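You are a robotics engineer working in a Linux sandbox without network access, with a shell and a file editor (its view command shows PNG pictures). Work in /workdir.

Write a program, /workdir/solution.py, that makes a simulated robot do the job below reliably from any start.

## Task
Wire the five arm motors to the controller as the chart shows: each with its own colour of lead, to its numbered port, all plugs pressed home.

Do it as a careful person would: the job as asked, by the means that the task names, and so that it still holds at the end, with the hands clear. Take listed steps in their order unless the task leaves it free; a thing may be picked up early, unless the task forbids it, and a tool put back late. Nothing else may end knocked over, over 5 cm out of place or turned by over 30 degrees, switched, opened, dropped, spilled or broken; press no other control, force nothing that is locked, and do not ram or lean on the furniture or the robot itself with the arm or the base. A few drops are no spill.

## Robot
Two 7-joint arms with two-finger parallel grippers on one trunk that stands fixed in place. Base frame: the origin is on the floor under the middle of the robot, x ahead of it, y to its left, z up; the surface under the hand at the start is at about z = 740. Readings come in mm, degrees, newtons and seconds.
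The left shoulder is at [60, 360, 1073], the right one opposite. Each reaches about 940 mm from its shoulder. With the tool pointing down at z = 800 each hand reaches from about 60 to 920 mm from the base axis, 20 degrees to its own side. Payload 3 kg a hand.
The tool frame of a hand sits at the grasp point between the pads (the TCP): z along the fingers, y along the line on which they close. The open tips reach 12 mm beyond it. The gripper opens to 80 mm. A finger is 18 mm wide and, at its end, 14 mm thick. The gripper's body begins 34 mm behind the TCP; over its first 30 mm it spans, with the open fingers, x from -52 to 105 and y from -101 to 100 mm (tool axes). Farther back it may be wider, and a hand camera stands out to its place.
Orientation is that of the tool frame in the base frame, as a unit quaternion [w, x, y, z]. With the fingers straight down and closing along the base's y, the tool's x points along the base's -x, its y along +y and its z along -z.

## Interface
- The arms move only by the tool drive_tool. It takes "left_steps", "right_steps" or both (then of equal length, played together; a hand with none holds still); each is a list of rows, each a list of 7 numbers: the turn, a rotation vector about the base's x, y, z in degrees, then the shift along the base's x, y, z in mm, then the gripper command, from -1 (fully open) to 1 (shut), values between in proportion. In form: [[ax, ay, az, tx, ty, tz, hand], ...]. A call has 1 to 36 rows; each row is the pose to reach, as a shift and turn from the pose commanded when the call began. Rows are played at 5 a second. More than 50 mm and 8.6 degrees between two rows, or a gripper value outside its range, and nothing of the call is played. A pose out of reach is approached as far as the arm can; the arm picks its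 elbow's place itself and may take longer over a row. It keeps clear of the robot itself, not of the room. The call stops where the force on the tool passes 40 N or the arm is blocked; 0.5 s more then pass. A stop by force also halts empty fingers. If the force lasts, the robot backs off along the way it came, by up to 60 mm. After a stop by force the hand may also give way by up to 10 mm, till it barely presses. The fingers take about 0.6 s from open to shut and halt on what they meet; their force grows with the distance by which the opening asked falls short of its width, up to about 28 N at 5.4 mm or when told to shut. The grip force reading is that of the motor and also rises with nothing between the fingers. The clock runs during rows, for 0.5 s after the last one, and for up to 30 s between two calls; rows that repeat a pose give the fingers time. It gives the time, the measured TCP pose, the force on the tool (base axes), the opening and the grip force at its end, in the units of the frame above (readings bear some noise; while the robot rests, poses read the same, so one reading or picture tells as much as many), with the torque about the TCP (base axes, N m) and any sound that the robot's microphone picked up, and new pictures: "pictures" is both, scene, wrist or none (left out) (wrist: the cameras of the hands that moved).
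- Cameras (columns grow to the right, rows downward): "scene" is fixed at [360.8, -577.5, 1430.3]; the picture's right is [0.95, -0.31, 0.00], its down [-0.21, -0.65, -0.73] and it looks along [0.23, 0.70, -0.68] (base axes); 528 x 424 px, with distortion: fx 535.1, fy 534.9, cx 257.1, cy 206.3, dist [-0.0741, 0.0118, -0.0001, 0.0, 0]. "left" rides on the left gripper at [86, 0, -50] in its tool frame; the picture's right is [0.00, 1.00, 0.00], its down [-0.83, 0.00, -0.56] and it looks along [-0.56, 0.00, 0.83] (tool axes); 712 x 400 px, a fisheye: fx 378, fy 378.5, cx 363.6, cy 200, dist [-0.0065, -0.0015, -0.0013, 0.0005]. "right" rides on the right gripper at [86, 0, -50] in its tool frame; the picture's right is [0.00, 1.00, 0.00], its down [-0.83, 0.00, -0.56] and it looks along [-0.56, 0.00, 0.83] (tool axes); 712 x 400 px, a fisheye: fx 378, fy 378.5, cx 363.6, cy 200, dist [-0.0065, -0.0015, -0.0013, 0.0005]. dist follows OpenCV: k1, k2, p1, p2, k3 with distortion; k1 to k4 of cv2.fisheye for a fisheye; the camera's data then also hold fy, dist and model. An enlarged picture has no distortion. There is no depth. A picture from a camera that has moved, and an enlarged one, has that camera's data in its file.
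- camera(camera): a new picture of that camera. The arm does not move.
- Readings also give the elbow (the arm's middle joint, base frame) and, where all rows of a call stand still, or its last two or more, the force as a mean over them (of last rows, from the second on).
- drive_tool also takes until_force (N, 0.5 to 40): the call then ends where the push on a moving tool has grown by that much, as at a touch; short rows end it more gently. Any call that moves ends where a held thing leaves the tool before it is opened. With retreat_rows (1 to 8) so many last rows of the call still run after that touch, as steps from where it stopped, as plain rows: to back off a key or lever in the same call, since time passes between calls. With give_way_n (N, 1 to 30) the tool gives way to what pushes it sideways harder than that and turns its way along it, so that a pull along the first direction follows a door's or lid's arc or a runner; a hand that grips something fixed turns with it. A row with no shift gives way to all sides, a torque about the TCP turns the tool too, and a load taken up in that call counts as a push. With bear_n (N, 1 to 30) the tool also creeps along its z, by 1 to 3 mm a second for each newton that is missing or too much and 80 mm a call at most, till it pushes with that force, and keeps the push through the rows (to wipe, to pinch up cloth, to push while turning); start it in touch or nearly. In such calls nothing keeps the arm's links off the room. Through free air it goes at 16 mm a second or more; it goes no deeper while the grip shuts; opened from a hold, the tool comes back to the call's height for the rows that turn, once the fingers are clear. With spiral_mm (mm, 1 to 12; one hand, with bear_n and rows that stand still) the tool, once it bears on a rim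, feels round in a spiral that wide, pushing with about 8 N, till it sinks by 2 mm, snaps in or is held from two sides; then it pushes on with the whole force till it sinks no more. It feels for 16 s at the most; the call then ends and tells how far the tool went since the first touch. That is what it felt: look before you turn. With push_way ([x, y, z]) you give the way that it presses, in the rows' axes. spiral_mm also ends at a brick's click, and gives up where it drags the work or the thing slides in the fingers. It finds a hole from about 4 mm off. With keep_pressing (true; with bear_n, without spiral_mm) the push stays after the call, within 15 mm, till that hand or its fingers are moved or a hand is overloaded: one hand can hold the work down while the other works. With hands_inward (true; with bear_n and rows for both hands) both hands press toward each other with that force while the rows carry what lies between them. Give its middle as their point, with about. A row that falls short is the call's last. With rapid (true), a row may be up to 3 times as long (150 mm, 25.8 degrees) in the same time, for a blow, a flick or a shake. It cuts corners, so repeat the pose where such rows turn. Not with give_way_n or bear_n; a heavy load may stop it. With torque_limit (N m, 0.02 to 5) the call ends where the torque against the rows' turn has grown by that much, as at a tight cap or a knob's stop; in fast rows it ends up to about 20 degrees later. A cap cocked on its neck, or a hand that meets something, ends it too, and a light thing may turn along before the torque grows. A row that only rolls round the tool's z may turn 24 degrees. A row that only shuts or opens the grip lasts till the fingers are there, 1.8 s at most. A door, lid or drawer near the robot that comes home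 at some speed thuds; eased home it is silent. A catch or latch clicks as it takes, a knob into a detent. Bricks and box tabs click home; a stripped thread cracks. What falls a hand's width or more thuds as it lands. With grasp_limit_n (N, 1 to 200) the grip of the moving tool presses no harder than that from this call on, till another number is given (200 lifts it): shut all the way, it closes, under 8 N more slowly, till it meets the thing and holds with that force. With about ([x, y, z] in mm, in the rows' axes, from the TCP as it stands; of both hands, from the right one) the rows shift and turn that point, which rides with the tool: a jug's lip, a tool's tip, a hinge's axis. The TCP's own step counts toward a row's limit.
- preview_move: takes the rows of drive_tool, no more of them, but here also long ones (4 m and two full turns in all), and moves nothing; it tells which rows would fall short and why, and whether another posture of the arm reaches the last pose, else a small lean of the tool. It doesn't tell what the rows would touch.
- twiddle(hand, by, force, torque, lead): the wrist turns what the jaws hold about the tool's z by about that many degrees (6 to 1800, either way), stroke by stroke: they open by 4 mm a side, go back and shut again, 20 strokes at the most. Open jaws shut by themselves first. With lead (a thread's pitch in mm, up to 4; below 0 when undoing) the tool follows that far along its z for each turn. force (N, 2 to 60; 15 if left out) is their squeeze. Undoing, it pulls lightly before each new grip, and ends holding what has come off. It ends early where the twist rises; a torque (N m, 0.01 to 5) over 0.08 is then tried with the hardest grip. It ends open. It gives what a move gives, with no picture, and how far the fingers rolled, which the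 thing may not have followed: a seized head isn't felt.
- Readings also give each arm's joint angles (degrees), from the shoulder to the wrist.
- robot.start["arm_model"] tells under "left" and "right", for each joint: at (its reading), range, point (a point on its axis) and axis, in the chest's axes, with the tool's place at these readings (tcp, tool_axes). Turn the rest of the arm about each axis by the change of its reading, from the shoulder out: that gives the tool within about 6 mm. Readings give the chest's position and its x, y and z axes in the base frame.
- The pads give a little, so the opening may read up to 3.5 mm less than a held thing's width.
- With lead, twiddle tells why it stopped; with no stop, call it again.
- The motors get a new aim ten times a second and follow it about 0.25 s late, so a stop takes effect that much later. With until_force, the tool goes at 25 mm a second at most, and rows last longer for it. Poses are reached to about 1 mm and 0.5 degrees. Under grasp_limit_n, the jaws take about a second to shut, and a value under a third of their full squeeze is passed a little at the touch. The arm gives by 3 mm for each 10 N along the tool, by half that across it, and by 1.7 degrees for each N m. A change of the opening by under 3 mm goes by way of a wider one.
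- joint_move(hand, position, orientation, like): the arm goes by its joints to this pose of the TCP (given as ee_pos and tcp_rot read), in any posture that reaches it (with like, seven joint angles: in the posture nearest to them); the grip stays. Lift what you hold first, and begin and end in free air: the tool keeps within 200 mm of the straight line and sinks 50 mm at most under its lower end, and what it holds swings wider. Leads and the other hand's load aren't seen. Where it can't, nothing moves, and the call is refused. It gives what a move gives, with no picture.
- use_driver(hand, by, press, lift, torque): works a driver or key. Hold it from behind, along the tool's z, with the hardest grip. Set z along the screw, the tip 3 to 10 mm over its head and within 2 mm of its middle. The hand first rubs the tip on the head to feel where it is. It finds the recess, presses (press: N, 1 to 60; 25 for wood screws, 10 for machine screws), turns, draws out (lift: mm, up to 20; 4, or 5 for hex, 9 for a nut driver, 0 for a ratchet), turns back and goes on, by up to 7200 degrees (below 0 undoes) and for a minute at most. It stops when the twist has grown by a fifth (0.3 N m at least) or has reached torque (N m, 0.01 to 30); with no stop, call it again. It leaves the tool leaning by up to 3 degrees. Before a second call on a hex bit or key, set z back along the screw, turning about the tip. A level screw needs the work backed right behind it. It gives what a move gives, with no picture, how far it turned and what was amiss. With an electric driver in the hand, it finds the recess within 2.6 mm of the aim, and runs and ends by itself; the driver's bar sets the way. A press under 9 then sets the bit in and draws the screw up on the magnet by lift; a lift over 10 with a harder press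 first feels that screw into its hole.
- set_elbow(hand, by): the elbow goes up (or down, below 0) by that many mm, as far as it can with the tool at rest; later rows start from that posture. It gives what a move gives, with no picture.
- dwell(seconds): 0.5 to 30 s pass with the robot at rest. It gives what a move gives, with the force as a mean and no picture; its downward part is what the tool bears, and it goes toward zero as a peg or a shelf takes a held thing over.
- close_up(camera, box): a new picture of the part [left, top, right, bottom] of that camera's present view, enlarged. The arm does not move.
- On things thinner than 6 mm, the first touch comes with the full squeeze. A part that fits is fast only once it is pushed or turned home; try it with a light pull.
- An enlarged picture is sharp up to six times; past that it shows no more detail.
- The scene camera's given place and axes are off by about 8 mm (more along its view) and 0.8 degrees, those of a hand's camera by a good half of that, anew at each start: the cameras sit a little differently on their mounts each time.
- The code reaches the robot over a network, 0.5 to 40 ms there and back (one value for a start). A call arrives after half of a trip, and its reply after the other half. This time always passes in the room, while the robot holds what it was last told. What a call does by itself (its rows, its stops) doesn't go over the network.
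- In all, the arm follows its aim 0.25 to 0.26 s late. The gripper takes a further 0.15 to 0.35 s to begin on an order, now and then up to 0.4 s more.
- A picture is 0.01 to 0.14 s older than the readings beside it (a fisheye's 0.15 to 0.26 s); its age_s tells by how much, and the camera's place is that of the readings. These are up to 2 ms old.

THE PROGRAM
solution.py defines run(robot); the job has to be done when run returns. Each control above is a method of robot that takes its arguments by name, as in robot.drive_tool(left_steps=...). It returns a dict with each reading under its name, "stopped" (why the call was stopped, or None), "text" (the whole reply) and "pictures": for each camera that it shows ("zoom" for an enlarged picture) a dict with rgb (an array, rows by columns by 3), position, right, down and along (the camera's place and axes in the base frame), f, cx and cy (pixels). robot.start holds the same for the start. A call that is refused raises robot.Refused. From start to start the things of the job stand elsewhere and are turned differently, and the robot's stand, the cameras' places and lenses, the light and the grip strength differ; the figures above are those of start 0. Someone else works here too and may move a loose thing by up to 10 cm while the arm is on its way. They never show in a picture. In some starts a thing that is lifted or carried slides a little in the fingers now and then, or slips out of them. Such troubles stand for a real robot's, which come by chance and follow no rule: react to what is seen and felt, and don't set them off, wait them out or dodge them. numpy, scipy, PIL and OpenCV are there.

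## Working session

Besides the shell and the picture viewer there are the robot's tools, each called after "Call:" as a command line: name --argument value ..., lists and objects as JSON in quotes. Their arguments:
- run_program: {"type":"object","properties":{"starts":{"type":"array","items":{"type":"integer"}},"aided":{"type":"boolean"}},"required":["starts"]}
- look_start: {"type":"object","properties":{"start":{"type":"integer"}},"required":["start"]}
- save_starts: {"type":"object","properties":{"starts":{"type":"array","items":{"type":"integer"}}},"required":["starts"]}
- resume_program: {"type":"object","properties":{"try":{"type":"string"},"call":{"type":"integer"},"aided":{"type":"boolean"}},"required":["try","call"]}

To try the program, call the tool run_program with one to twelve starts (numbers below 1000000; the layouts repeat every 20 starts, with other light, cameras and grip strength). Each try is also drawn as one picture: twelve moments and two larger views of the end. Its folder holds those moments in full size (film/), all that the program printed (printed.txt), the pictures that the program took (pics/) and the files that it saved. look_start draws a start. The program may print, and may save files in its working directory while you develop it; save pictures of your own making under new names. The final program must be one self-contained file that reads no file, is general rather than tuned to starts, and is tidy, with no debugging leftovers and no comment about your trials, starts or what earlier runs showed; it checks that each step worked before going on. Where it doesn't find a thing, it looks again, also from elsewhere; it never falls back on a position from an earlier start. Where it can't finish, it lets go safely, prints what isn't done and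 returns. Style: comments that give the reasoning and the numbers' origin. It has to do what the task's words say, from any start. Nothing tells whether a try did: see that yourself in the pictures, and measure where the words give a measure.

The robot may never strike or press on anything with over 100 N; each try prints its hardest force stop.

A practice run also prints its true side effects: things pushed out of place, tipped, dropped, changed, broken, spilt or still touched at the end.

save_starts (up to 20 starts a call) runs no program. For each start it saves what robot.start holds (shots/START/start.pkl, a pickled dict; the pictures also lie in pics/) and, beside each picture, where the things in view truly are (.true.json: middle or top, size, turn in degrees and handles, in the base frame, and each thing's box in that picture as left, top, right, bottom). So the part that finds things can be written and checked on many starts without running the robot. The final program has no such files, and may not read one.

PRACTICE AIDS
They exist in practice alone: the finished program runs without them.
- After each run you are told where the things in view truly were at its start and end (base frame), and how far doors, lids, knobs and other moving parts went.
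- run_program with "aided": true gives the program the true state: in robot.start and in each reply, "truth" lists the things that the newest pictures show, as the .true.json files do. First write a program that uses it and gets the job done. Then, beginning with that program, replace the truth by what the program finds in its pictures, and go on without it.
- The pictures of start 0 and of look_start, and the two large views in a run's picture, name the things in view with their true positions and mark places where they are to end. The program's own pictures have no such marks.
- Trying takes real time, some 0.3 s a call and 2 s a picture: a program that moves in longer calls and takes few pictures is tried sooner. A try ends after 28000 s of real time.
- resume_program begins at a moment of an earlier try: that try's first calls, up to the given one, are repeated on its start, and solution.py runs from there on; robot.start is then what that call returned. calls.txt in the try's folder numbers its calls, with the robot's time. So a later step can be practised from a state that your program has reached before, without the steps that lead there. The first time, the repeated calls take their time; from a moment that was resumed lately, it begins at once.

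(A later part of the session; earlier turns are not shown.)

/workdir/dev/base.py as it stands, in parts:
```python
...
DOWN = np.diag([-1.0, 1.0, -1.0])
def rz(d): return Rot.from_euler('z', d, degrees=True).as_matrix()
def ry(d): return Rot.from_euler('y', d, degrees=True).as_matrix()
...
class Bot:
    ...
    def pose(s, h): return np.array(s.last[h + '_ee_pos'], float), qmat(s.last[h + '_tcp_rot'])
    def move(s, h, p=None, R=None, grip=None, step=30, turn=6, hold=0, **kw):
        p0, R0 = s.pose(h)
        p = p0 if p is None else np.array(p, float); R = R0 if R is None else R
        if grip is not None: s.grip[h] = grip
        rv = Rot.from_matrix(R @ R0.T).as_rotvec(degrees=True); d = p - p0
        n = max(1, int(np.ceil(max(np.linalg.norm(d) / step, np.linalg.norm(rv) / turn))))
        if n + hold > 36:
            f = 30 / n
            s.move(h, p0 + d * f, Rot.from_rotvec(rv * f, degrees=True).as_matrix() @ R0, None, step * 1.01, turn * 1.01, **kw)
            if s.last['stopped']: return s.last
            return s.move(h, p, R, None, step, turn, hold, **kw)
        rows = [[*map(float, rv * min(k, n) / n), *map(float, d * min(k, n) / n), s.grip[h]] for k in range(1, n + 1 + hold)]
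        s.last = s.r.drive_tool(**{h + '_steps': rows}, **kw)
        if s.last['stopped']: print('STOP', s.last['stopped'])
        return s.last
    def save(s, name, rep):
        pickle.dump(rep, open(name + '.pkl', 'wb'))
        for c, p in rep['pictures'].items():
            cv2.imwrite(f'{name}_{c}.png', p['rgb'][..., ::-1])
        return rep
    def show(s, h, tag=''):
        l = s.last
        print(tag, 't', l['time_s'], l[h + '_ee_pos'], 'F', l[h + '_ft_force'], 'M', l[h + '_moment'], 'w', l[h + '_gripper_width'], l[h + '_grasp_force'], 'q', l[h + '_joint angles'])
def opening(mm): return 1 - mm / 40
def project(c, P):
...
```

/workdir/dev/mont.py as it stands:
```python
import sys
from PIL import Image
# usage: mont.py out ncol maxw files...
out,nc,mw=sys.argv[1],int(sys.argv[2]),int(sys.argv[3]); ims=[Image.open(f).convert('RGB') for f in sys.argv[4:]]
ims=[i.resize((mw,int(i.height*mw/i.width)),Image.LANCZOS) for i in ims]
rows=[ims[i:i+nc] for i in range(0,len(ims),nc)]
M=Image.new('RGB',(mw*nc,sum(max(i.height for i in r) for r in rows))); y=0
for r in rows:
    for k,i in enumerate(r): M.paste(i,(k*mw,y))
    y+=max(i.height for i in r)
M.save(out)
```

Call:
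run_program --starts '[0,20]'

```text
start 0: the program ran to its end; ended at 34 s after 42 calls; force stops 0; side effects: none; picture: runs/004_start0/film.png
truly, at the start (base frame, mm): red motor lead middle [683.0, 361.0, 743.0]; red plug middle [641.0, 288.0, 746.0], turned -14.0 degrees; red plug middle [684.0, 277.0, 746.0], turned -15.0 degrees; yellow motor lead middle [700.0, -257.0, 743.0]; yellow plug middle [644.0, -192.0, 746.0], turned 26.0 degrees; yellow plug middle [684.0, -173.0, 746.0], turned 26.0 degrees; green motor lead middle [502.0, 362.0, 743.0]; green plug middle [510.0, 278.0, 746.0], turned 21.0 degrees; green plug middle [551.0, 293.0, 746.0], turned 20.0 degrees; blue motor lead middle [529.0, -159.0, 743.0]; blue plug middle [465.0, -104.0, 746.0], turned 35.0 degrees; blue plug middle [501.0, -79.0, 746.0], turned 35.0 degrees; white motor lead middle [779.0, 315.0, 743.0]; white plug middle [777.0, 230.0, 746.0], turned 14.0 degrees; white plug middle [820.0, 241.0, 746.0], turned 14.0 degrees; wiring chart middle [859.0, -21.0, 873.0], turned -90.0 degrees
truly, at the end (base frame, mm): red motor lead middle [683.0, 361.0, 743.0]; red plug middle [641.0, 288.0, 746.0], turned -14.0 degrees; red plug middle [684.0, 277.0, 746.0], turned -15.0 degrees; yellow motor lead middle [700.0, -257.0, 743.0]; yellow plug middle [644.0, -192.0, 746.0], turned 26.0 degrees; yellow plug middle [684.0, -173.0, 746.0], turned 26.0 degrees; green motor lead middle [502.0, 362.0, 743.0]; green plug middle [510.0, 278.0, 746.0], turned 21.0 degrees; green plug middle [551.0, 293.0, 746.0], turned 20.0 degrees; blue motor lead middle [529.0, -159.0, 743.0]; blue plug middle [465.0, -104.0, 746.0], turned 35.0 degrees; blue plug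 middle [501.0, -79.0, 746.0], turned 35.0 degrees; white motor lead middle [779.0, 315.0, 743.0]; white plug middle [777.0, 230.0, 746.0], turned 14.0 degrees; white plug middle [820.0, 241.0, 746.0], turned 14.0 degrees; rumpled club t-shirt middle [610.0, -471.0, 777.0]
 t 3.0 [585.8, 92.9, 930.3] F [0.6, -0.1, -0.2] M [-0.01, 0.0, -0.03] w 80.3 0.0 q [15.0, 17.5, 12.4, 117.9, -5.2, 45.1, 30.5]
 t 5.1 [635.2, 122.0, 880.4] F [0.1, 0.5, -0.2] M [0.01, -0.01, -0.01] w 80.3 0.1 q [10.8, 36.8, 11.9, 92.6, -0.1, 69.7, 21.4]
 t 8.7 [632.0, 95.6, 898.9] F [-1.3, 0.6, 0.2] M [0.0, 0.01, 0.01] w 80.3 0.1 q [9.3, 31.1, 19.5, 101.6, -20.1, 58.1, -31.1]
 t 14.3 [630.7, 61.6, 898.2] F [-0.3, 0.2, -0.4] M [0.0, -0.02, -0.01] w 80.3 0.0 q [21.2, 28.8, 4.8, 104.9, 10.6, 47.6, 78.2]
 t 19.9 [590.3, -25.8, 931.2] F [-0.1, 0.2, 0.3] M [-0.03, 0.01, -0.01] w 80.0 0.1 q [23.9, 22.9, 8.9, 109.2, -4.6, 48.3, 35.2]
 t 21.9 [631.8, -56.6, 877.2] F [0.4, 0.4, -1.2] M [0.01, 0.0, 0.05] w 80.0 0.0 q [17.9, 41.0, 9.8, 85.6, 2.5, 71.8, 25.4]
 t 25.4 [631.8, -29.5, 901.3] F [0.2, 0.0, -0.3] M [0.01, 0.02, 0.0] w 80.0 0.1 q [17.2, 35.9, 17.3, 92.6, -18.3, 62.3, -28.1]
 t 31.0 [630.6, 3.7, 898.6] F [0.0, 0.3, 0.3] M [0.0, -0.02, -0.01] w 80.0 0.1 q [29.0, 33.7, 1.8, 96.5, 11.4, 50.6, 83.1]

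start 20: the program ran to its end; ended at 34 s after 42 calls; force stops 0; side effects: none; picture: runs/004_start20/film.png
truly, at the start (base frame, mm): red motor lead middle [683.0, 361.0, 743.0]; red plug middle [641.0, 288.0, 746.0], turned -14.0 degrees; red plug middle [684.0, 277.0, 746.0], turned -15.0 degrees; yellow motor lead middle [700.0, -257.0, 743.0]; yellow plug middle [644.0, -192.0, 746.0], turned 26.0 degrees; yellow plug middle [684.0, -173.0, 746.0], turned 26.0 degrees; green motor lead middle [502.0, 362.0, 743.0]; green plug middle [510.0, 278.0, 746.0], turned 21.0 degrees; green plug middle [551.0, 293.0, 746.0], turned 20.0 degrees; blue motor lead middle [529.0, -159.0, 743.0]; blue plug middle [465.0, -104.0, 746.0], turned 35.0 degrees; blue plug middle [501.0, -79.0, 746.0], turned 35.0 degrees; white motor lead middle [779.0, 315.0, 743.0]; white plug middle [777.0, 230.0, 746.0], turned 14.0 degrees; white plug middle [820.0, 241.0, 746.0], turned 14.0 degrees; wiring chart middle [859.0, -21.0, 873.0], turned -90.0 degrees
truly, at the end (base frame, mm): red motor lead middle [683.0, 361.0, 743.0]; red plug middle [641.0, 288.0, 746.0], turned -14.0 degrees; red plug middle [684.0, 277.0, 746.0], turned -15.0 degrees; yellow motor lead middle [700.0, -257.0, 743.0]; yellow plug middle [644.0, -192.0, 746.0], turned 26.0 degrees; yellow plug middle [684.0, -173.0, 746.0], turned 26.0 degrees; green motor lead middle [502.0, 362.0, 743.0]; green plug middle [510.0, 278.0, 746.0], turned 21.0 degrees; green plug middle [551.0, 293.0, 746.0], turned 20.0 degrees; blue motor lead middle [529.0, -159.0, 743.0]; blue plug middle [465.0, -104.0, 746.0], turned 35.0 degrees; blue plug middle [501.0, -79.0, 746.0], turned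 35.0 degrees; white motor lead middle [779.0, 315.0, 743.0]; white plug middle [777.0, 230.0, 746.0], turned 14.0 degrees; white plug middle [820.0, 241.0, 746.0], turned 14.0 degrees; rumpled club t-shirt middle [610.0, -471.0, 777.0]
 t 2.6 [589.1, 92.4, 930.3] F [-0.4, -0.5, 0.6] M [0.03, 0.0, -0.02] w 80.2 0.1 q [13.7, 18.1, 13.6, 117.1, -5.9, 45.4, 30.9]
 t 4.7 [631.9, 124.3, 879.8] F [-0.1, 1.0, 0.4] M [-0.02, 0.02, 0.0] w 80.2 0.1 q [9.5, 36.3, 13.1, 93.8, -0.5, 69.1, 21.8]
 t 8.3 [632.1, 93.5, 899.3] F [-0.7, -0.3, -0.5] M [-0.01, 0.0, -0.02] w 80.2 0.0 q [8.5, 31.4, 20.7, 101.2, -20.9, 58.5, -30.8]
 t 14.0 [631.1, 61.2, 899.4] F [-0.1, 0.5, -0.8] M [0.0, 0.02, -0.04] w 80.2 0.0 q [20.5, 28.8, 5.6, 104.7, 9.7, 47.8, 78.9]
 t 19.4 [589.0, -27.4, 931.1] F [0.3, -0.1, -0.2] M [-0.03, 0.03, -0.02] w 79.9 0.0 q [24.3, 22.5, 8.4, 109.7, -4.3, 48.0, 34.9]
 t 21.4 [630.8, -57.6, 878.5] F [1.3, 0.2, -0.4] M [-0.02, -0.01, -0.03] w 79.9 0.2 q [18.2, 40.5, 9.3, 86.3, 2.9, 71.5, 25.1]
 t 25.1 [633.2, -27.5, 899.7] F [-0.6, 0.9, -0.4] M [-0.03, 0.01, 0.0] w 79.9 0.0 q [18.0, 36.2, 16.5, 92.1, -18.4, 62.1, -27.8]
 t 30.7 [630.9, 4.3, 900.0] F [-0.4, -0.5, 0.8] M [0.0, -0.01, -0.02] w 79.9 0.1 q [29.5, 33.4, 1.3, 97.0, 11.8, 50.0, 82.9]
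```

```bash
cd /workdir; ls runs; cat runs/*_start20/printed.txt; cd runs/004_start0; python3 ../../dev/mont.py /workdir/m.png 3 660 left1_left.png left2_left.png right3_right.png $(ls pics/*zoom.png | sed -n '5p;8p;23p')
```

```text
002_start0
003_start0
004_start0
004_start20
 t 2.6 [589.1, 92.4, 930.3] F [-0.4, -0.5, 0.6] M [0.03, 0.0, -0.02] w 80.2 0.1 q [13.7, 18.1, 13.6, 117.1, -5.9, 45.4, 30.9]
 t 4.7 [631.9, 124.3, 879.8] F [-0.1, 1.0, 0.4] M [-0.02, 0.02, 0.0] w 80.2 0.1 q [9.5, 36.3, 13.1, 93.8, -0.5, 69.1, 21.8]
 t 8.3 [632.1, 93.5, 899.3] F [-0.7, -0.3, -0.5] M [-0.01, 0.0, -0.02] w 80.2 0.0 q [8.5, 31.4, 20.7, 101.2, -20.9, 58.5, -30.8]
 t 14.0 [631.1, 61.2, 899.4] F [-0.1, 0.5, -0.8] M [0.0, 0.02, -0.04] w 80.2 0.0 q [20.5, 28.8, 5.6, 104.7, 9.7, 47.8, 78.9]
 t 19.4 [589.0, -27.4, 931.1] F [0.3, -0.1, -0.2] M [-0.03, 0.03, -0.02] w 79.9 0.0 q [24.3, 22.5, 8.4, 109.7, -4.3, 48.0, 34.9]
 t 21.4 [630.8, -57.6, 878.5] F [1.3, 0.2, -0.4] M [-0.02, -0.01, -0.03] w 79.9 0.2 q [18.2, 40.5, 9.3, 86.3, 2.9, 71.5, 25.1]
 t 25.1 [633.2, -27.5, 899.7] F [-0.6, 0.9, -0.4] M [-0.03, 0.01, 0.0] w 79.9 0.0 q [18.0, 36.2, 16.5, 92.1, -18.4, 62.1, -27.8]
 t 30.7 [630.9, 4.3, 900.0] F [-0.4, -0.5, 0.8] M [0.0, -0.01, -0.02] w 79.9 0.1 q [29.5, 33.4, 1.3, 97.0, 11.8, 50.0, 82.9]
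```

View /workdir/m.png

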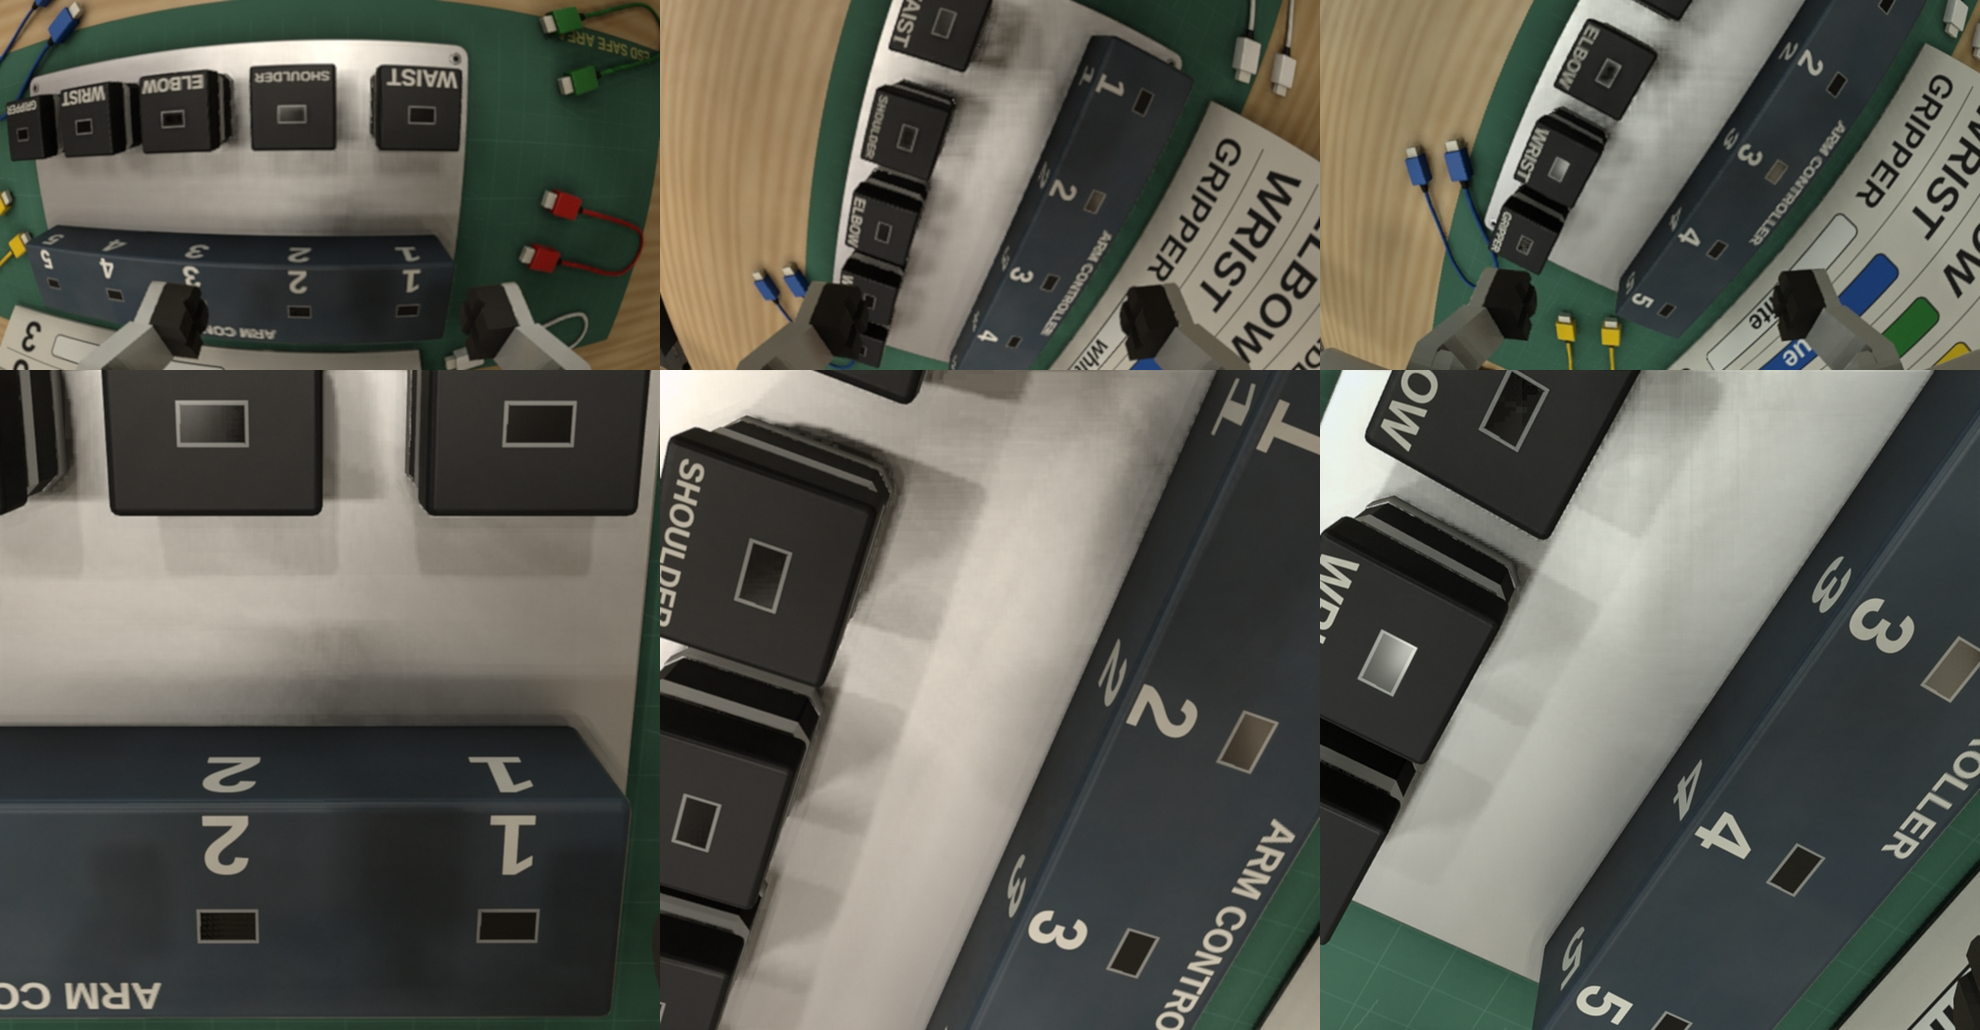

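```bash
cd /workdir; cat > dev/t.py <<'EOF'
exec(open('dev/base.py').read())
from scipy.optimize import least_squares
import sys
def rect(c,P,half,res):
    g=np.arange(-half,half+res/2,res); X,Y=np.meshgrid(g,g,indexing='ij')
    uv=project(c,np.stack([P[0]+X,P[1]+Y,0*X+P[2]],-1)).astype(np.float32)
    h,w=c['rgb'].shape[:2]
    if uv[...,0].min()<0 or uv[...,1].min()<0 or uv[...,0].max()>w or uv[...,1].max()>h: return None,g
    return cv2.remap(c['rgb'],uv[...,0],uv[...,1],cv2.INTER_CUBIC),g
res=.1
g=np.arange(-9,9.05,res); X,Y=np.meshgrid(g,g,indexing='ij')
D=np.maximum(abs(X)-4.6,abs(Y)-7.1)
T=(np.exp(-((D+.35)/.3)**2)-.7*np.exp(-((D-.5)/.4)**2)-.1*np.exp(-((D+1.5)/.4)**2)).astype(np.float32)
for run in ['004_start0','004_start20']:
  V=pickle.load(open(f'runs/{run}/views.pkl','rb')); obs=[]; ims=[]
  for c in V:
    for k in range(10):
        P=np.array([581 if k<5 else 683,153-60*(k%5),792.])
        im,gg=rect(c,P,16,res)
        if im is None: continue
        r=cv2.matchTemplate(im[...,0].astype(np.float32),T,cv2.TM_CCOEFF_NORMED)
        _,m,_,(j,i)=cv2.minMaxLoc(r)
        if m<.45 or min(i,j)==0 or max(i,j)>=r.shape[0]-1: continue
        di=(r[i-1,j]-r[i+1,j])/(2*(r[i-1,j]+r[i+1,j]-2*m)); dj=(r[i,j-1]-r[i,j+1])/(2*(r[i,j-1]+r[i,j+1]-2*m))
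        Q=P+[gg[i]+9+di*res,gg[j]+9+dj*res,0]; obs.append((c,k,project(c,Q),m))
        if 'model' not in c: ims.append(im[i:i+181,j:j+181])
  print(len(obs), np.percentile([o[3] for o in obs],[5,50,95]))
  def fix(c,d):
    c=dict(c); p,R=c['tcp']; W=Rot.from_rotvec(R@d[3:],degrees=True).as_matrix()
    c['position']=c['position']+R@d[:3]
    for k in('right','down','along'): c[k]=W@c[k]
    return c
  def f(x,sel):
    S=x[:30].reshape(10,3); r=[]
    for c,k,uv,m in sel:
        cc=fix(c,x[30:36] if c['hand']=='left' else x[36:42]); off=x[42:44] if 'model' in c else x[44:46]
        r+=list((project(cc,S[k])+off-uv)/c['f']*np.linalg.norm(S[k]-c['position']))
    return np.r_[r,x[30:42]*np.tile([.02]*3+[.2]*3,2)*.3,x[42:]*[100,100,.01,.01]]
  x0=np.r_[np.array([[581 if k<5 else 683,153-60*(k%5),792.] for k in range(10)]).ravel(),np.zeros(16)]
  s=least_squares(f,x0,args=(obs,),loss='soft_l1',f_scale=.15)
  print(s.x[:30].reshape(10,3),s.x[30:36],s.x[36:42],s.x[42:]); r=abs(s.fun[:-16]); print(np.percentile(r,[50,90,100]))
  for c in V[::4]:
    p,R=c['tcp']; print(R.T@(c['position']-p),R.T@c['along']*100,R.T@c['right']*100)
cv2.imwrite('m.png',cv2.resize(np.hstack([np.mean(ims,0).astype(np.uint8)]+ims[:4])[...,::-1],None,fx=2,fy=2))
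m=np.mean(ims,0)[...,0]; print(m[20:70,60:120].mean(1).round()); print(m[70:110,0:45].mean(0).round())
EOF
python3 dev/t.py
```

```text
6 [0.46 0.48 0.5 ]
[[585.19 152.27 790.05]
 [581.58  99.57 791.62]
 [579.6   38.83 790.32]
 [579.74 -23.58 789.47]
 [580.2  -86.8  792.16]
 [682.92 152.95 792.02]
 [686.85  96.38 796.38]
 [683.    33.   792.  ]
 [695.27 -27.9  783.24]
 [683.   -87.   792.  ]] [-1.14 -0.01  0.92  0.01 -0.05  0.01] [ 0. -0. -0. -0. -0.  0.] [-0.   -0.    0.06 -0.08]
[0. 0. 0.]
[ 86.5  -0.7 -50.3] [-56.25   0.1   82.68] [  0.11 100.    -0.05]
[ 86.41  -0.33 -50.  ] [-56.22   0.02  82.7 ] [  0.   100.    -0.03]
[ 85.6   -0.37 -50.35] [-56.17  -0.08  82.74] [  0.04 100.     0.11]
[ 86.62   0.03 -49.9 ] [-56.35  -0.01  82.61] [ -0.04 100.    -0.02]
[ 86.6  -0.6 -49.6] [-56.22   0.08  82.7 ] [  0.14 100.    -0.01]
[ 86.26  -0.61 -49.44] [-56.33   0.11  82.62] [  0.11 100.    -0.06]
[ 86.73   0.46 -49.09] [-56.28   0.05  82.66] [  0.12 100.     0.02]
[ 85.98  -0.37 -49.11] [-56.29  -0.01  82.65] [ 0.07 99.99  0.05]
16 [0.5  0.59 0.65]
[[581.   100.7  803.4 ]
 [588.26  76.16 693.91]
 [580.59  37.45 800.07]
 [579.96 -23.   793.8 ]
 [578.04 -79.36 842.52]
 [756.57 190.26 689.25]
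 [675.15 126.16 840.78]
 [506.21 -26.88 984.9 ]
 [690.17 -24.49 795.43]
 [690.08 -88.68 796.4 ]] [-1.74  0.3  -0.58  0.   -0.05 -0.03] [-4.49  1.77 -3.5   0.05 -0.06 -0.04] [0.   0.   1.57 0.6 ]
[0.   0.07 0.15]
[ 86.1  -0.7 -50.4] [-56.18   0.04  82.73] [  0.16 100.     0.06]
[ 85.92  -0.42 -50.26] [-56.23  -0.09  82.7 ] [  0.05 100.     0.15]
[ 85.56   0.   -50.46] [-56.2   -0.15  82.71] [  0.01 100.     0.19]
[ 86.25  -0.37 -50.07] [-56.03   0.02  82.83] [  0.19 100.     0.09]
[ 86.6  -1.  -49.6] [-56.17   0.07  82.73] [  0.18 100.     0.04]
[ 86.03  -0.72 -49.55] [-56.23  -0.    82.7 ] [  0.02 100.     0.01]
[ 86.68  -0.01 -49.19] [-56.16   0.15  82.74] [  0.07 100.    -0.14]
[ 85.43  -0.37 -49.54] [-56.18  -0.14  82.73] [ 0.13 99.99  0.25]
[ 75.  75.  75.  75.  75.  75.  75.  75.  75.  75.  75.  75.  75.  75.  75.  75.  75.  74.  73.  71.  70.  71.  78.  93. 116. 142. 163. 177. 186. 190. 189. 181. 160. 131. 100.  77.  60.  51.  46.
  44.  44.  44.  45.  46.  47.  48.  47.  47.  47.  47.]
[ 78.  78.  78.  78.  78.  78.  78.  78.  78.  78.  78.  78.  77.  76.  74.  74.  83.  98. 121. 145. 166. 181. 188. 188. 177. 156. 128.  99.  74.  56.  46.  42.  41.  43.  44.  45.  45.  45.  45.
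  45.  45.  45.  45.  45.  45.]
```

```bash
cd /workdir; python3 - <<'EOF'
s=open('dev/t.py').read()
s=s.replace("D=np.maximum(abs(X)-4.6,abs(Y)-7.1)","D=np.maximum(abs(X)-4.55,abs(Y)-7.15)")
s=s.replace("T=(np.exp(-((D+.35)/.3)**2)-.7*np.exp(-((D-.5)/.4)**2)-.1*np.exp(-((D+1.5)/.4)**2)).astype(np.float32)",
"T=cv2.GaussianBlur(((D<0)&(D>-.85)).astype(np.float32),(0,0),2); MK=((D<1.5)&(D>-1.0)).astype(np.float32)")
s=s.replace("cv2.TM_CCOEFF_NORMED)","cv2.TM_CCOEFF_NORMED,mask=MK); r[~np.isfinite(r)]=0")
s=s.replace("581 if k<5 else 683,153-60*(k%5),792.","581 if k<5 else 688,157-60*(k%5),796.").replace("rect(c,P,16,res)","rect(c,P,18,res)").replace("m<.45","m<.7")
s=s.replace("for c in V[::4]:","for c in V[::4][:0]:")
open('dev/t.py','w').write(s)
EOF
python3 dev/t.py
```

```text
42 [0.73 0.81 0.86]
[[581.03 163.94 789.67]
 [580.83 101.78 790.16]
 [580.75  39.87 790.13]
 [580.65 -22.11 790.  ]
 [580.58 -83.93 790.07]
 [690.12 163.34 789.84]
 [689.91 101.62 789.85]
 [689.7   39.65 789.93]
 [689.28 -22.42 790.19]
 [689.41 -84.6  789.87]] [-2.68  0.88  0.5  -0.11  0.05 -0.11] [ 1.92  1.49 -7.78  0.04 -0.57  0.09] [ 0.   -0.    1.73  1.14]
[0.04 0.18 0.3 ]
67 [0.76 0.87 0.95]
[[581.4  164.62 786.75]
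 [581.06 101.86 787.43]
 [580.77  39.67 787.58]
 [580.57 -22.41 787.87]
 [580.36 -84.23 788.01]
 [691.29 164.2  785.76]
 [690.28 101.5  787.2 ]
 [689.87  39.22 787.42]
 [689.5  -22.81 787.63]
 [689.27 -84.71 787.73]] [-2.28  7.64 -0.79 -0.48  0.3  -0.12] [-10.65   4.23  11.58  -0.3   -0.15   0.54] [ 0.   -0.    1.46  1.34]
[0.05 0.18 0.88]
[ 70.  70.  70.  70.  70.  70.  70.  70.  70.  70.  70.  70.  70.  70.  70.  70.  70.  70.  69.  69.  68.  67.  67.  69.  80. 100. 126. 149. 165. 174. 178. 178. 171. 154. 126.  97.  73.  58.  52.
  49.  48.  48.  48.  49.  50.  50.  51.  51.  50.  50.]
[ 71.  71.  71.  71.  71.  71.  71.  71.  71.  71.  71.  72.  72.  71.  71.  70.  68.  70.  79.  96. 119. 141. 158. 168. 172. 168. 155. 134. 109.  86.  68.  57.  51.  50.  49.  50.  50.  50.  49.
  49.  49.  48.  48.  48.  48.]
```

```bash
cd /workdir; python3 - <<'EOF'
s=open('dev/t.py').read()
s=s.replace("581 if k<5 else 688,157-60*(k%5),796.","581 if k<5 else 690,163.5-62*(k%5),790.").replace("rect(c,P,18,res)","rect(c,P,24,res)").replace("res=.1","res=.15").replace("(0,0),2)","(0,0),1.4)")
s=s[:s.index("  def fix")].replace("if uv[...,0].min()<0 or uv[...,1].min()<0 or uv[...,0].max()>w or uv[...,1].max()>h","u,v=project(c,P)\n    if min(u,v,w-u,h-v)<25")
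s+='''
  pickle.dump((V,obs),open(f'dev/obs_{run}.pkl','wb'))
'''
open('dev/t.py','w').write(s)
EOF
python3 dev/t.py; cat > dev/t2.py <<'EOF'
exec(open('dev/base.py').read())
from scipy.optimize import least_squares
for run in ['004_start0','004_start20']:
 V,obs=pickle.load(open(f'dev/obs_{run}.pkl','rb'))
 for i,c in enumerate(V): c['i']=i//4
 for mode in ['cam','tcp','free']:
  def fix(c,d,e):
    c=dict(c); p,R=c['tcp']; W=Rot.from_rotvec(R@d[3:],degrees=True).as_matrix()
    c['position']=(c['position'] if mode!='tcp' else p+R@[86,0,-50])+R@d[:3]+e
    for k in('right','down','along'): c[k]=W@c[k]
    return c
  def f(x,sel):
    r=[]; E=x[22:].reshape(8,3)
    for c,k,uv,m in sel:
        S=np.array([x[0],x[1],790+x[3]])+rz(x[2])@[(109+x[4])*(k//5),(62+x[5])*(2-k%5),0]
        cc=fix(c,x[6:12] if c['hand']=='left' else x[12:18],E[c['i']]); off=0 if 'model' in c else x[18:20]
        r+=list((project(cc,S)+off-uv)/c['f']*np.linalg.norm(S-c['position']))
    return np.r_[r,x[6:18]*np.tile([.02]*3+[.2]*3,2)*.3,x[18:22]*.001,x[22:]*(.1 if mode=='free' else 100)]
  x0=np.r_[581,40,np.zeros(20+24)]
  s=least_squares(f,x0,args=(obs,),loss='soft_l1',f_scale=.15)
  r=abs(s.fun[:2*len(obs)]); print(mode,s.x[:6],s.x[6:12],s.x[12:18],s.x[18:20], np.percentile(r,[50,90,100]))
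 print(s.x[22:].reshape(8,3).T)
 print([c['cx'] for c in V[::16]],[c['cy'] for c in V[::16]])
EOF
python3 dev/t2.py
```

```text
105 [0.74 0.86 0.91]
146 [0.74 0.84 0.94]
cam [580.67  39.72  -0.06  -0.09   0.05   0.02] [-2.3   0.8   0.5  -0.1  -0.   -0.18] [ 0.89  1.45 -8.72  0.04 -0.21  0.03] [1.65 1.4 ] [0.06 0.16 0.44]
tcp [581.02  40.4   -0.12   0.07  -0.03  -0.02] [-2.2   1.17  0.42 -0.06 -0.05 -0.1 ] [ 1.03  1.55 -7.98 -0.05 -0.2   0.1 ] [1.68 1.42] [0.06 0.22 0.42]
free [580.59  39.78  -0.12   1.97   0.11   0.06] [-1.86  0.98 -1.6  -0.09 -0.01 -0.12] [  1.4    1.07 -10.51  -0.1   -0.24   0.07] [1.65 1.42] [0.04 0.12 0.24]
[[ 0.3  -0.27 -0.06 -0.03  0.43 -0.6   0.04  0.06]
 [ 0.06  0.02 -0.03 -0.06 -0.14  0.15  0.11 -0.1 ]
 [ 0.16 -0.11 -0.09  0.14 -0.34  0.15  0.08  0.31]]
[363.6, 363.6] [200.0, 200.0]
cam [580.63  39.8   -0.18  -1.92   0.2    0.16] [-1.7   8.09 -0.76 -0.37  0.15 -0.15] [-10.01   4.07  11.03  -0.32  -0.23   0.49] [1.64 1.01] [0.1  0.29 0.94]
tcp [580.77  40.36  -0.08  -0.9   -0.03   0.03] [-1.58  8.06 -1.66 -0.33  0.11 -0.23] [-10.1    4.3   10.66  -0.21  -0.18   0.43] [1.75 1.23] [0.13 0.44 0.89]
free [580.46  39.7   -0.07   9.19   0.18   0.12] [  0.44   7.89 -11.26  -0.34   0.05  -0.27] [-8.17  3.82  0.13 -0.33 -0.22  0.37] [1.52 1.09] [0.06 0.17 0.47]
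[[ 1.5  -2.26  0.06 -0.21  1.83 -1.96  0.01  0.05]
 [-0.06 -0.22 -0.09  0.2  -0.09  0.    0.09  0.08]
 [ 0.22  0.12 -0.3   0.41  0.2   0.08  0.1   0.02]]
[363.6, 363.6] [200.0, 200.0]
```

```bash
cd /workdir; cat > dev/t2.py <<'EOF'
exec(open('dev/base.py').read())
from scipy.optimize import least_squares
for run in ['004_start0','004_start20']:
 V,obs=pickle.load(open(f'dev/obs_{run}.pkl','rb'))
 for i,c in enumerate(V): c['i']=i//4
 for mode in ['cam','tcp','camf','tcpf','freef','camfz','camfZ']:
  def fix(c,d,e,k):
    c=dict(c); p,R=c['tcp']; W=Rot.from_rotvec(R@d[3:],degrees=True).as_matrix()
    c['position']=(c['position'] if 'tcp' not in mode else p+R@[86,0,-50])+R@d[:3]+e
    if mode[-1] in 'fzZ':
        c['f']*=1+k/100
        if 'fy' in c: c['fy']*=1+k/100
    for k in('right','down','along'): c[k]=W@c[k]
    return c
  sel=[o for o in obs if (mode[-1]!='z' or 'model' not in o[0]) and (mode[-1]!='Z' or 'model' in o[0])]
  def f(x,sel):
    r=[]; E=x[22:].reshape(8,3)
    for c,k,uv,m in sel:
        S=np.array([x[0],x[1],790])+rz(x[2])@[109*(k//5),62*(2-k%5),0]
        cc=fix(c,x[6:12] if c['hand']=='left' else x[12:18],E[c['i']],x[20] if c['hand']=='left' else x[21]); off=0 if 'model' in c else x[18:20]
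        r+=list((project(cc,S)+off-uv)/c['f']*np.linalg.norm(S-c['position']))
    return np.r_[r,x[3:6],x[6:18]*np.tile([.02]*3+[.2]*3,2)*.3,x[18:22]*.01,x[22:]*(.1 if 'free' in mode else 100)]
  x0=np.r_[581,40,np.zeros(20+24)]
  s=least_squares(f,x0,args=(sel,),loss='soft_l1',f_scale=.15)
  r=abs(s.fun[:2*len(sel)]); print(mode,s.x[:3],s.x[6:12],s.x[12:18],s.x[18:22], np.percentile(r,[50,90,100]))
  if 'free' in mode: print(s.x[22:].reshape(8,3).T)
 print([(c['f'],c['fy'],c['dist']*1000) for c in V[::16]])
EOF
python3 dev/t2.py
```

```text
cam [580.7   39.73  -0.06] [-2.33  0.79  0.49 -0.1  -0.01 -0.18] [ 0.89  1.5  -8.72  0.04 -0.22  0.04] [1.64 1.4  0.   0.  ] [0.06 0.16 0.47]
tcp [581.    40.39  -0.12] [-2.18  1.18  0.43 -0.06 -0.05 -0.1 ] [ 1.04  1.52 -7.97 -0.05 -0.2   0.09] [ 1.67  1.43 -0.   -0.  ] [0.07 0.22 0.43]
camf [580.7   39.73  -0.06] [-2.35  0.78  0.52 -0.1  -0.   -0.18] [ 0.8   1.52 -8.62  0.05 -0.21  0.04] [ 1.65  1.4  -0.02 -0.06] [0.06 0.16 0.44]
tcpf [581.    40.39  -0.12] [-2.2   1.18  0.45 -0.06 -0.04 -0.1 ] [ 0.68  1.64 -7.55 -0.02 -0.18  0.11] [ 1.67  1.43 -0.01 -0.24] [0.07 0.22 0.42]
freef [580.65  39.78  -0.12] [-2.29  0.95  0.44 -0.09 -0.01 -0.11] [ 0.9   1.15 -8.37 -0.1  -0.23  0.08] [ 1.64  1.42  0.03 -0.03] [0.04 0.12 0.25]
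[[-0.03  0.06 -0.02 -0.07  0.11 -0.26  0.08  0.02]
 [ 0.05 -0.03 -0.06 -0.08 -0.13  0.19  0.15 -0.08]
 [ 0.09 -0.13 -0.1   0.13 -0.42  0.14  0.06  0.3 ]]
camfz [580.76  39.67   0.01] [-2.36  0.48  0.81 -0.05  0.09 -0.22] [ 0.  0.  0.  0. -0. -0.] [ 0.03 -0.74 -0.15 -0.  ] [0.03 0.07 0.12]
camfZ [580.71  39.75  -0.1 ] [-2.47  0.89  0.57 -0.09  0.   -0.14] [ 0.79  1.58 -8.55  0.04 -0.22  0.07] [-0.   -0.   -0.04 -0.09] [0.08 0.18 0.45]
[(378.0, 378.5, array([-6.5, -1.5, -1.3,  0.5])), (378.0, 378.5, array([-6.5, -1.5, -1.3,  0.5]))]
cam [580.71  39.77  -0.19] [-1.37  8.06 -1.96 -0.35  0.03 -0.13] [-9.55  4.29  9.84 -0.3  -0.39  0.51] [ 1.63  0.96 -0.   -0.  ] [0.13 0.42 0.72]
tcp [580.74  40.33  -0.06] [-1.37  8.02 -2.42 -0.32  0.07 -0.25] [-9.72  4.34 10.08 -0.2  -0.28  0.42] [ 1.81  1.13  0.   -0.  ] [0.15 0.46 0.83]
camf [580.7   39.77  -0.18] [-1.57  8.   -1.71 -0.36  0.04 -0.15] [-9.17  4.2   9.4  -0.32 -0.41  0.49] [ 1.71  0.97 -0.16  0.29] [0.13 0.41 0.7 ]
tcpf [580.74  40.32  -0.05] [-1.73  7.87 -1.91 -0.36  0.08 -0.28] [-9.84  4.37 10.22 -0.19 -0.28  0.41] [ 1.91  1.13 -0.29 -0.09] [0.15 0.46 0.79]
freef [580.61  39.63  -0.02] [-1.37  7.65 -1.77 -0.34  0.06 -0.32] [-9.81  3.78  9.23 -0.34 -0.24  0.32] [ 1.57  1.08 -0.1   0.14] [0.06 0.18 0.46]
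[[ 0.09 -0.56  0.21 -0.2   0.29 -0.27  0.11 -0.01]
 [-0.09 -0.28 -0.3   0.23 -0.08  0.07  0.14  0.2 ]
 [ 0.    0.01 -0.31  0.42 -0.   -0.04  0.09  0.02]]
camfz [580.69  39.74  -0.17] [-1.    8.   -2.15 -0.27  0.07 -0.13] [-8.52  4.07  9.1  -0.3  -0.42  0.52] [ 0.48 -0.56  0.24  0.68] [0.11 0.32 0.81]
camfZ [580.76  39.8   -0.23] [-2.42  7.12 -0.87 -0.64  0.07 -0.19] [-8.98  4.18  8.84 -0.33 -0.38  0.52] [-0.    0.   -0.8   0.47] [0.15 0.45 0.85]
[(378.0, 378.5, array([-6.5, -1.5, -1.3,  0.5])), (378.0, 378.5, array([-6.5, -1.5, -1.3,  0.5]))]
```

```bash
cd /workdir; cat > dev/t3.py <<'EOF'
exec(open('dev/base.py').read())
V=pickle.load(open('runs/004_start0/views.pkl','rb'))
def ortho(c,z,x0,x1,y0,y1,res):
    X,Y=np.meshgrid(np.arange(x1,x0,-res),np.arange(y1,y0,-res),indexing='ij')
    uv=project(c,np.stack([X,Y,0*X+z],-1)).astype(np.float32)
    return cv2.remap(c['rgb'],uv[...,0],uv[...,1],cv2.INTER_CUBIC)
c=dict(V[4]); c['position']=c['position']+c['tcp'][1]@[-2.3,.8,.5]
ims=[]
for z in (790,744):
    im=ortho(c,z,580.7-60,580.7+160,39.7-60,39.7+190,.25)
    for x in range(-60,161,10):
        cv2.line(im,(0,int((160-x)*4)),(1000 if x%50==0 else 20,int((160-x)*4)),(255,255,0),1); cv2.putText(im,str(x),(22,int((160-x)*4)),0,.4,(255,255,0))
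    for y in range(-60,191,10):
        cv2.line(im,(int((190-y)*4),0),(int((190-y)*4),880 if y%50==0 else 20),(255,255,0),1); cv2.putText(im,str(y),(int((190-y)*4),32),0,.4,(255,255,0))
    ims.append(im)
cv2.imwrite('m.png',np.hstack(ims)[...,::-1])
ims=[]
for i in (0,3,13,14):
    s=pickle.load(open(f'shots/{i}/start.pkl','rb'))
    im=ortho(s['pictures']['scene'],740,200,1100,-600,700,2.6)
    for x in range(200,1100,100): cv2.putText(im,'-'+str(x),(0,int((1100-x)/2.6)+4),0,.4,(255,0,255))
    for y in range(-600,700,200): cv2.putText(im,'|'+str(y),(int((700-y)/2.6),340),0,.4,(255,0,255))
    ims.append(im)
cv2.imwrite('m2.png',np.hstack(ims)[...,::-1])
EOF
python3 dev/t3.py
```

```text
(no output)
```

View /workdir/m.png

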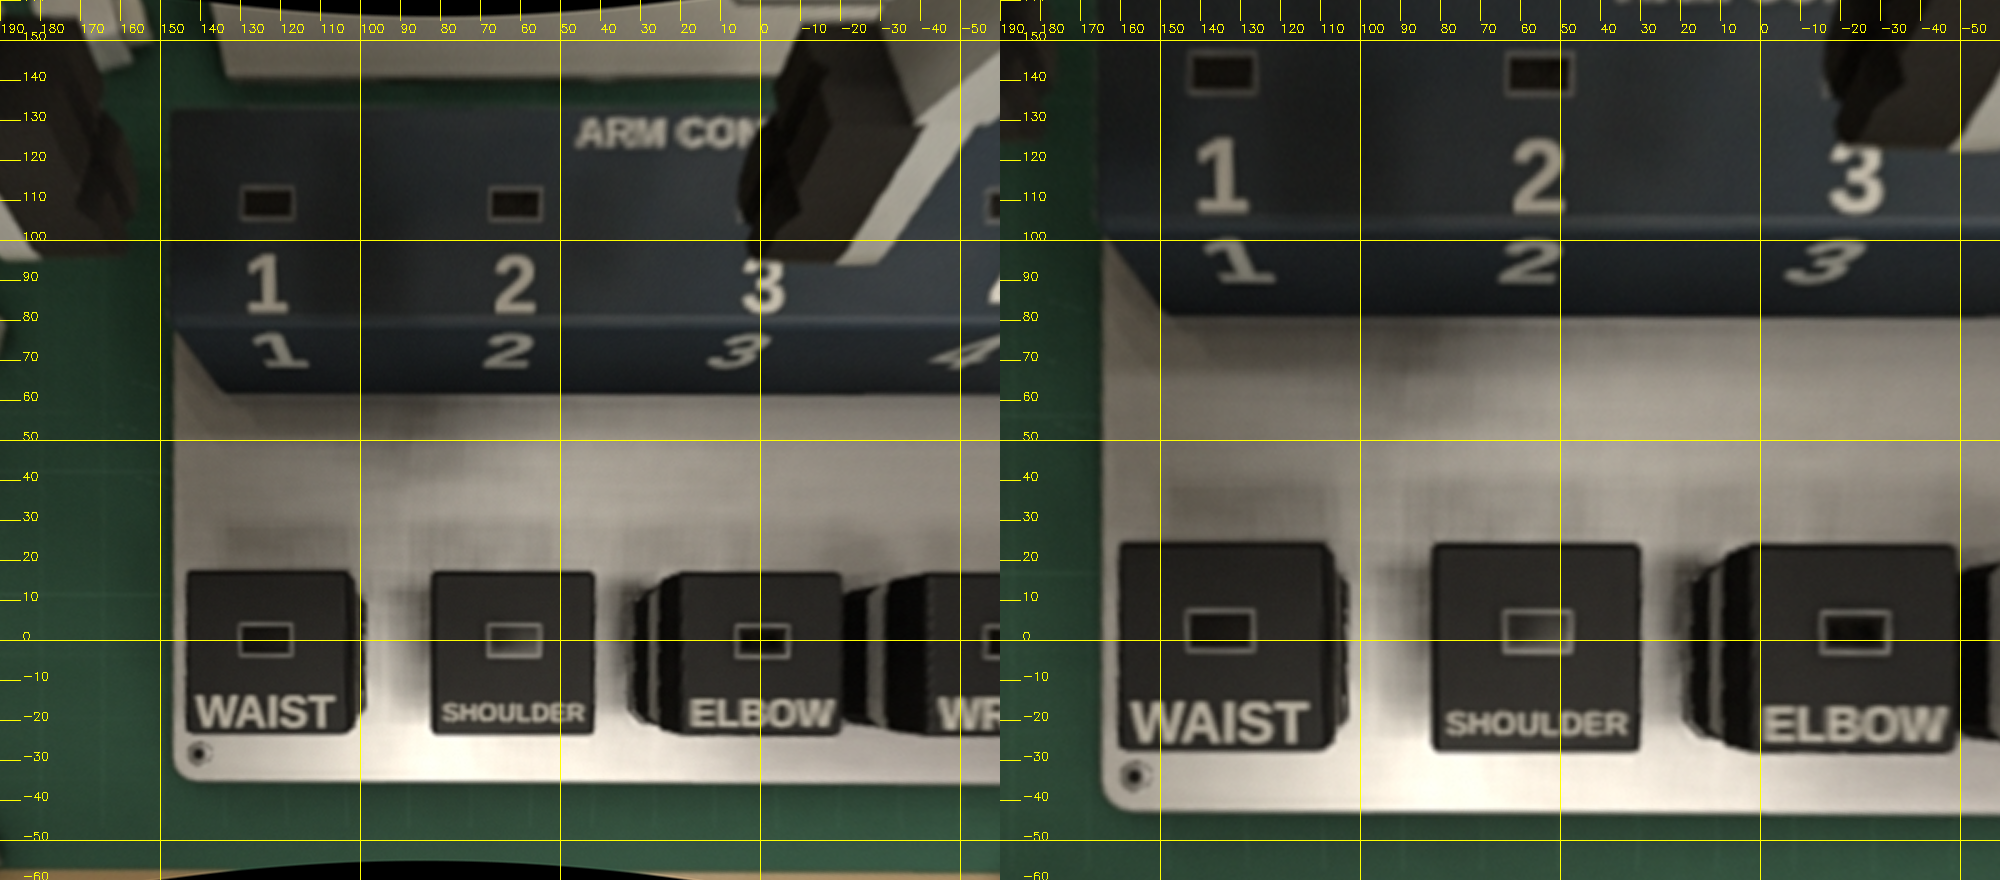

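View /workdir/m2.png

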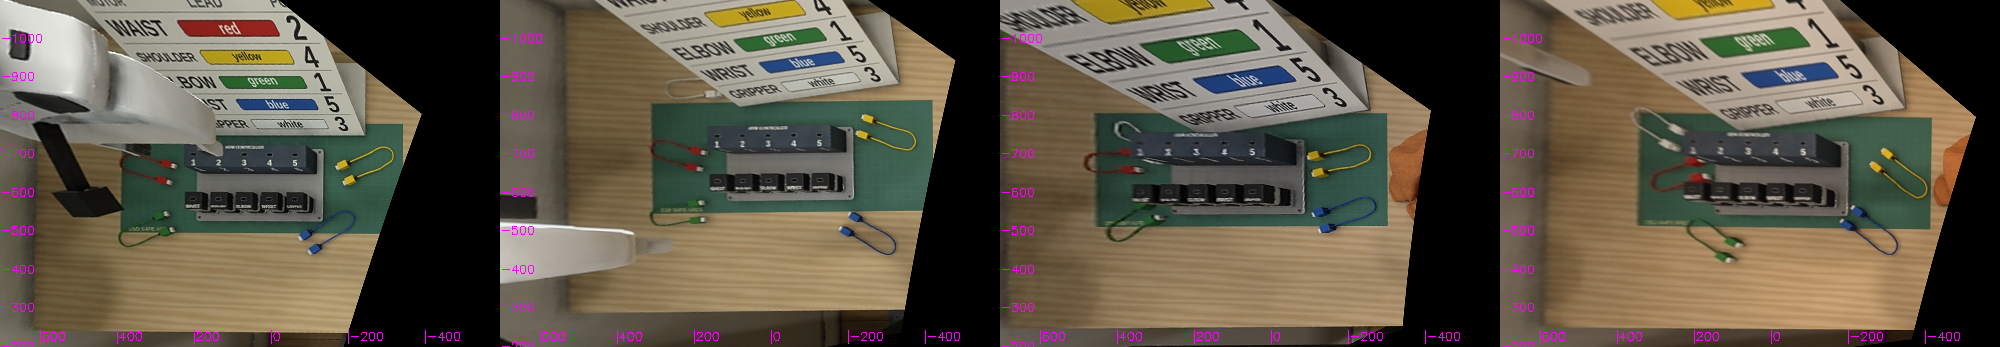

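```bash
cd /workdir; python3 - <<'EOF'
s=open('dev/base.py').read()
a=s.index("    def move("); b=s.index("    def save(")
s=s[:a]+'''    def move(s, h, p=None, R=None, grip=None, step=30, turn=6, hold=0, **kw):
        if not hasattr(s, 'cmd'): s.cmd = {k: s.pose(k) for k in ('left', 'right')}
        p0, R0 = s.cmd[h]
        p = p0 if p is None else np.array(p, float); R = R0 if R is None else R
        if grip is not None: s.grip[h] = grip
        rv = Rot.from_matrix(R @ R0.T).as_rotvec(degrees=True); d = p - p0
        n = max(1, int(np.ceil(max(np.linalg.norm(d) / step, np.linalg.norm(rv) / turn))))
        if n + hold > 36:
            f = 30 / n
            s.move(h, p0 + d * f, Rot.from_rotvec(rv * f, degrees=True).as_matrix() @ R0, None, step * 1.01, turn * 1.01, **kw)
            if s.last['stopped']: return s.last
            return s.move(h, p, R, None, step, turn, hold, **kw)
        rows = [[*map(float, rv * min(k, n) / n), *map(float, d * min(k, n) / n), s.grip[h]] for k in range(1, n + 1 + hold)]
        s.last = s.r.drive_tool(**{h + '_steps': rows}, **kw); s.cmd[h] = p, R
        extra = [l for l in s.last['text'].split('\\n') if not l.startswith(('time_s', 'left', 'right', 'chest'))]
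        if extra: print('   NOTE', extra)
        if s.last['stopped'] or 'bear_n' in kw or 'give_way_n' in kw: s.cmd[h] = s.pose(h)
        return s.last
    def plugs(s, col, cam='scene'):
        r = s.r.camera(camera=cam)
        o = [(np.array(t['centre']), t.get('yaw'), t.get('tilt')) for t in r['truth'] if t['name'] == col + ' plug']
        print('   plugs', o); return o
'''+s[b:]
s=s.replace("l[h + '_ee_pos'], 'F'","l[h + '_ee_pos'], 'e', s.pose(h)[0] - s.cmd[h][0], 'F'").replace(", 'q', l[h + '_joint angles'])",", 'q', np.round(l[h + '_joint angles']).astype(int))")
open('dev/base.py','w').write(s)
EOF
cat > dev/e4.py <<'EOF'
CAM = np.array([86, 0, -50.]); Z = np.array([0, 0, 1.])
def grasp_R(a, th):
    t = np.radians(th)
    z = -np.cos(t) * Z + np.sin(t) * a; x = -(np.cos(t) * a + np.sin(t) * Z)
    return np.column_stack([x, np.cross(z, x), z])
def run(robot):
    b = Bot(robot); C, M = 'left', 'right'
    R2 = rz(90) @ ry(-46) @ DOWN
    b.move(M, np.array([540, -130, 860]) - R2 @ CAM, R2); b.show(M)
    yaw = np.radians(-14); a = np.array([np.sin(yaw), -np.cos(yaw), 0])
    R = grasp_R(a, 30)
    c = np.array([641, 288, 746.]) - 4 * a
    g = c - 6 * a + [0, 0, 9]
    b.move(C, g + [0, 0, 120], R, grip=opening(30)); b.show(C)
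    b.move(C, g + [0, 0, 10], R); b.show(C)
    b.move(C, g - [0, 0, 4], R, step=2, until_force=3); b.show(C)
    b.move(C, b.pose(C)[0] + [0, 0, .7]); b.show(C)
    b.move(C, grip=1, hold=2); b.show(C)
    b.move(C, g + [0, 0, 280], R, step=20); b.show(C)
    b.save('a', robot.camera(camera=C))
    wall = 580.7 - 23.5; y = 163.7
    b.move(C, [400, y, 1030], DOWN, step=20); b.show(C)
    b.move(C, [440, y, 880], DOWN, step=20); b.show(C)
    b.move(C, [wall - 30, y, 797], DOWN, step=20); b.show(C)
    b.plugs('red', M)
    b.save('b', robot.close_up(camera=M, box=[280, 130, 440, 290]))
    b.move(C, hold=3, grasp_limit_n=5); b.show(C)
    for x, z in [(-22, 797), (-17, 800), (-12, 804), (-8, 804), (-5, 804), (-3, 804), (-1, 804)]:
        b.move(C, [wall + x, y, z], step=1.5, hold=2); b.show(C); b.plugs('red', M)
    b.save('c', robot.close_up(camera=M, box=[280, 130, 440, 290]))
    b.move(C, hold=3, grasp_limit_n=200); b.show(C)
    b.move(C, [wall - 40, y, 830], step=10); b.show(C)
    b.save('d', robot.camera(camera=C))
    b.move(C, [wall - 40, y, 1010], step=20); b.show(C); b.plugs('red', M)
    b.save('e', robot.camera(camera=C))
    b.save('f', robot.camera(camera=M))
EOF
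cat dev/base.py dev/e4.py > solution.py
```

```text
(no output)
```

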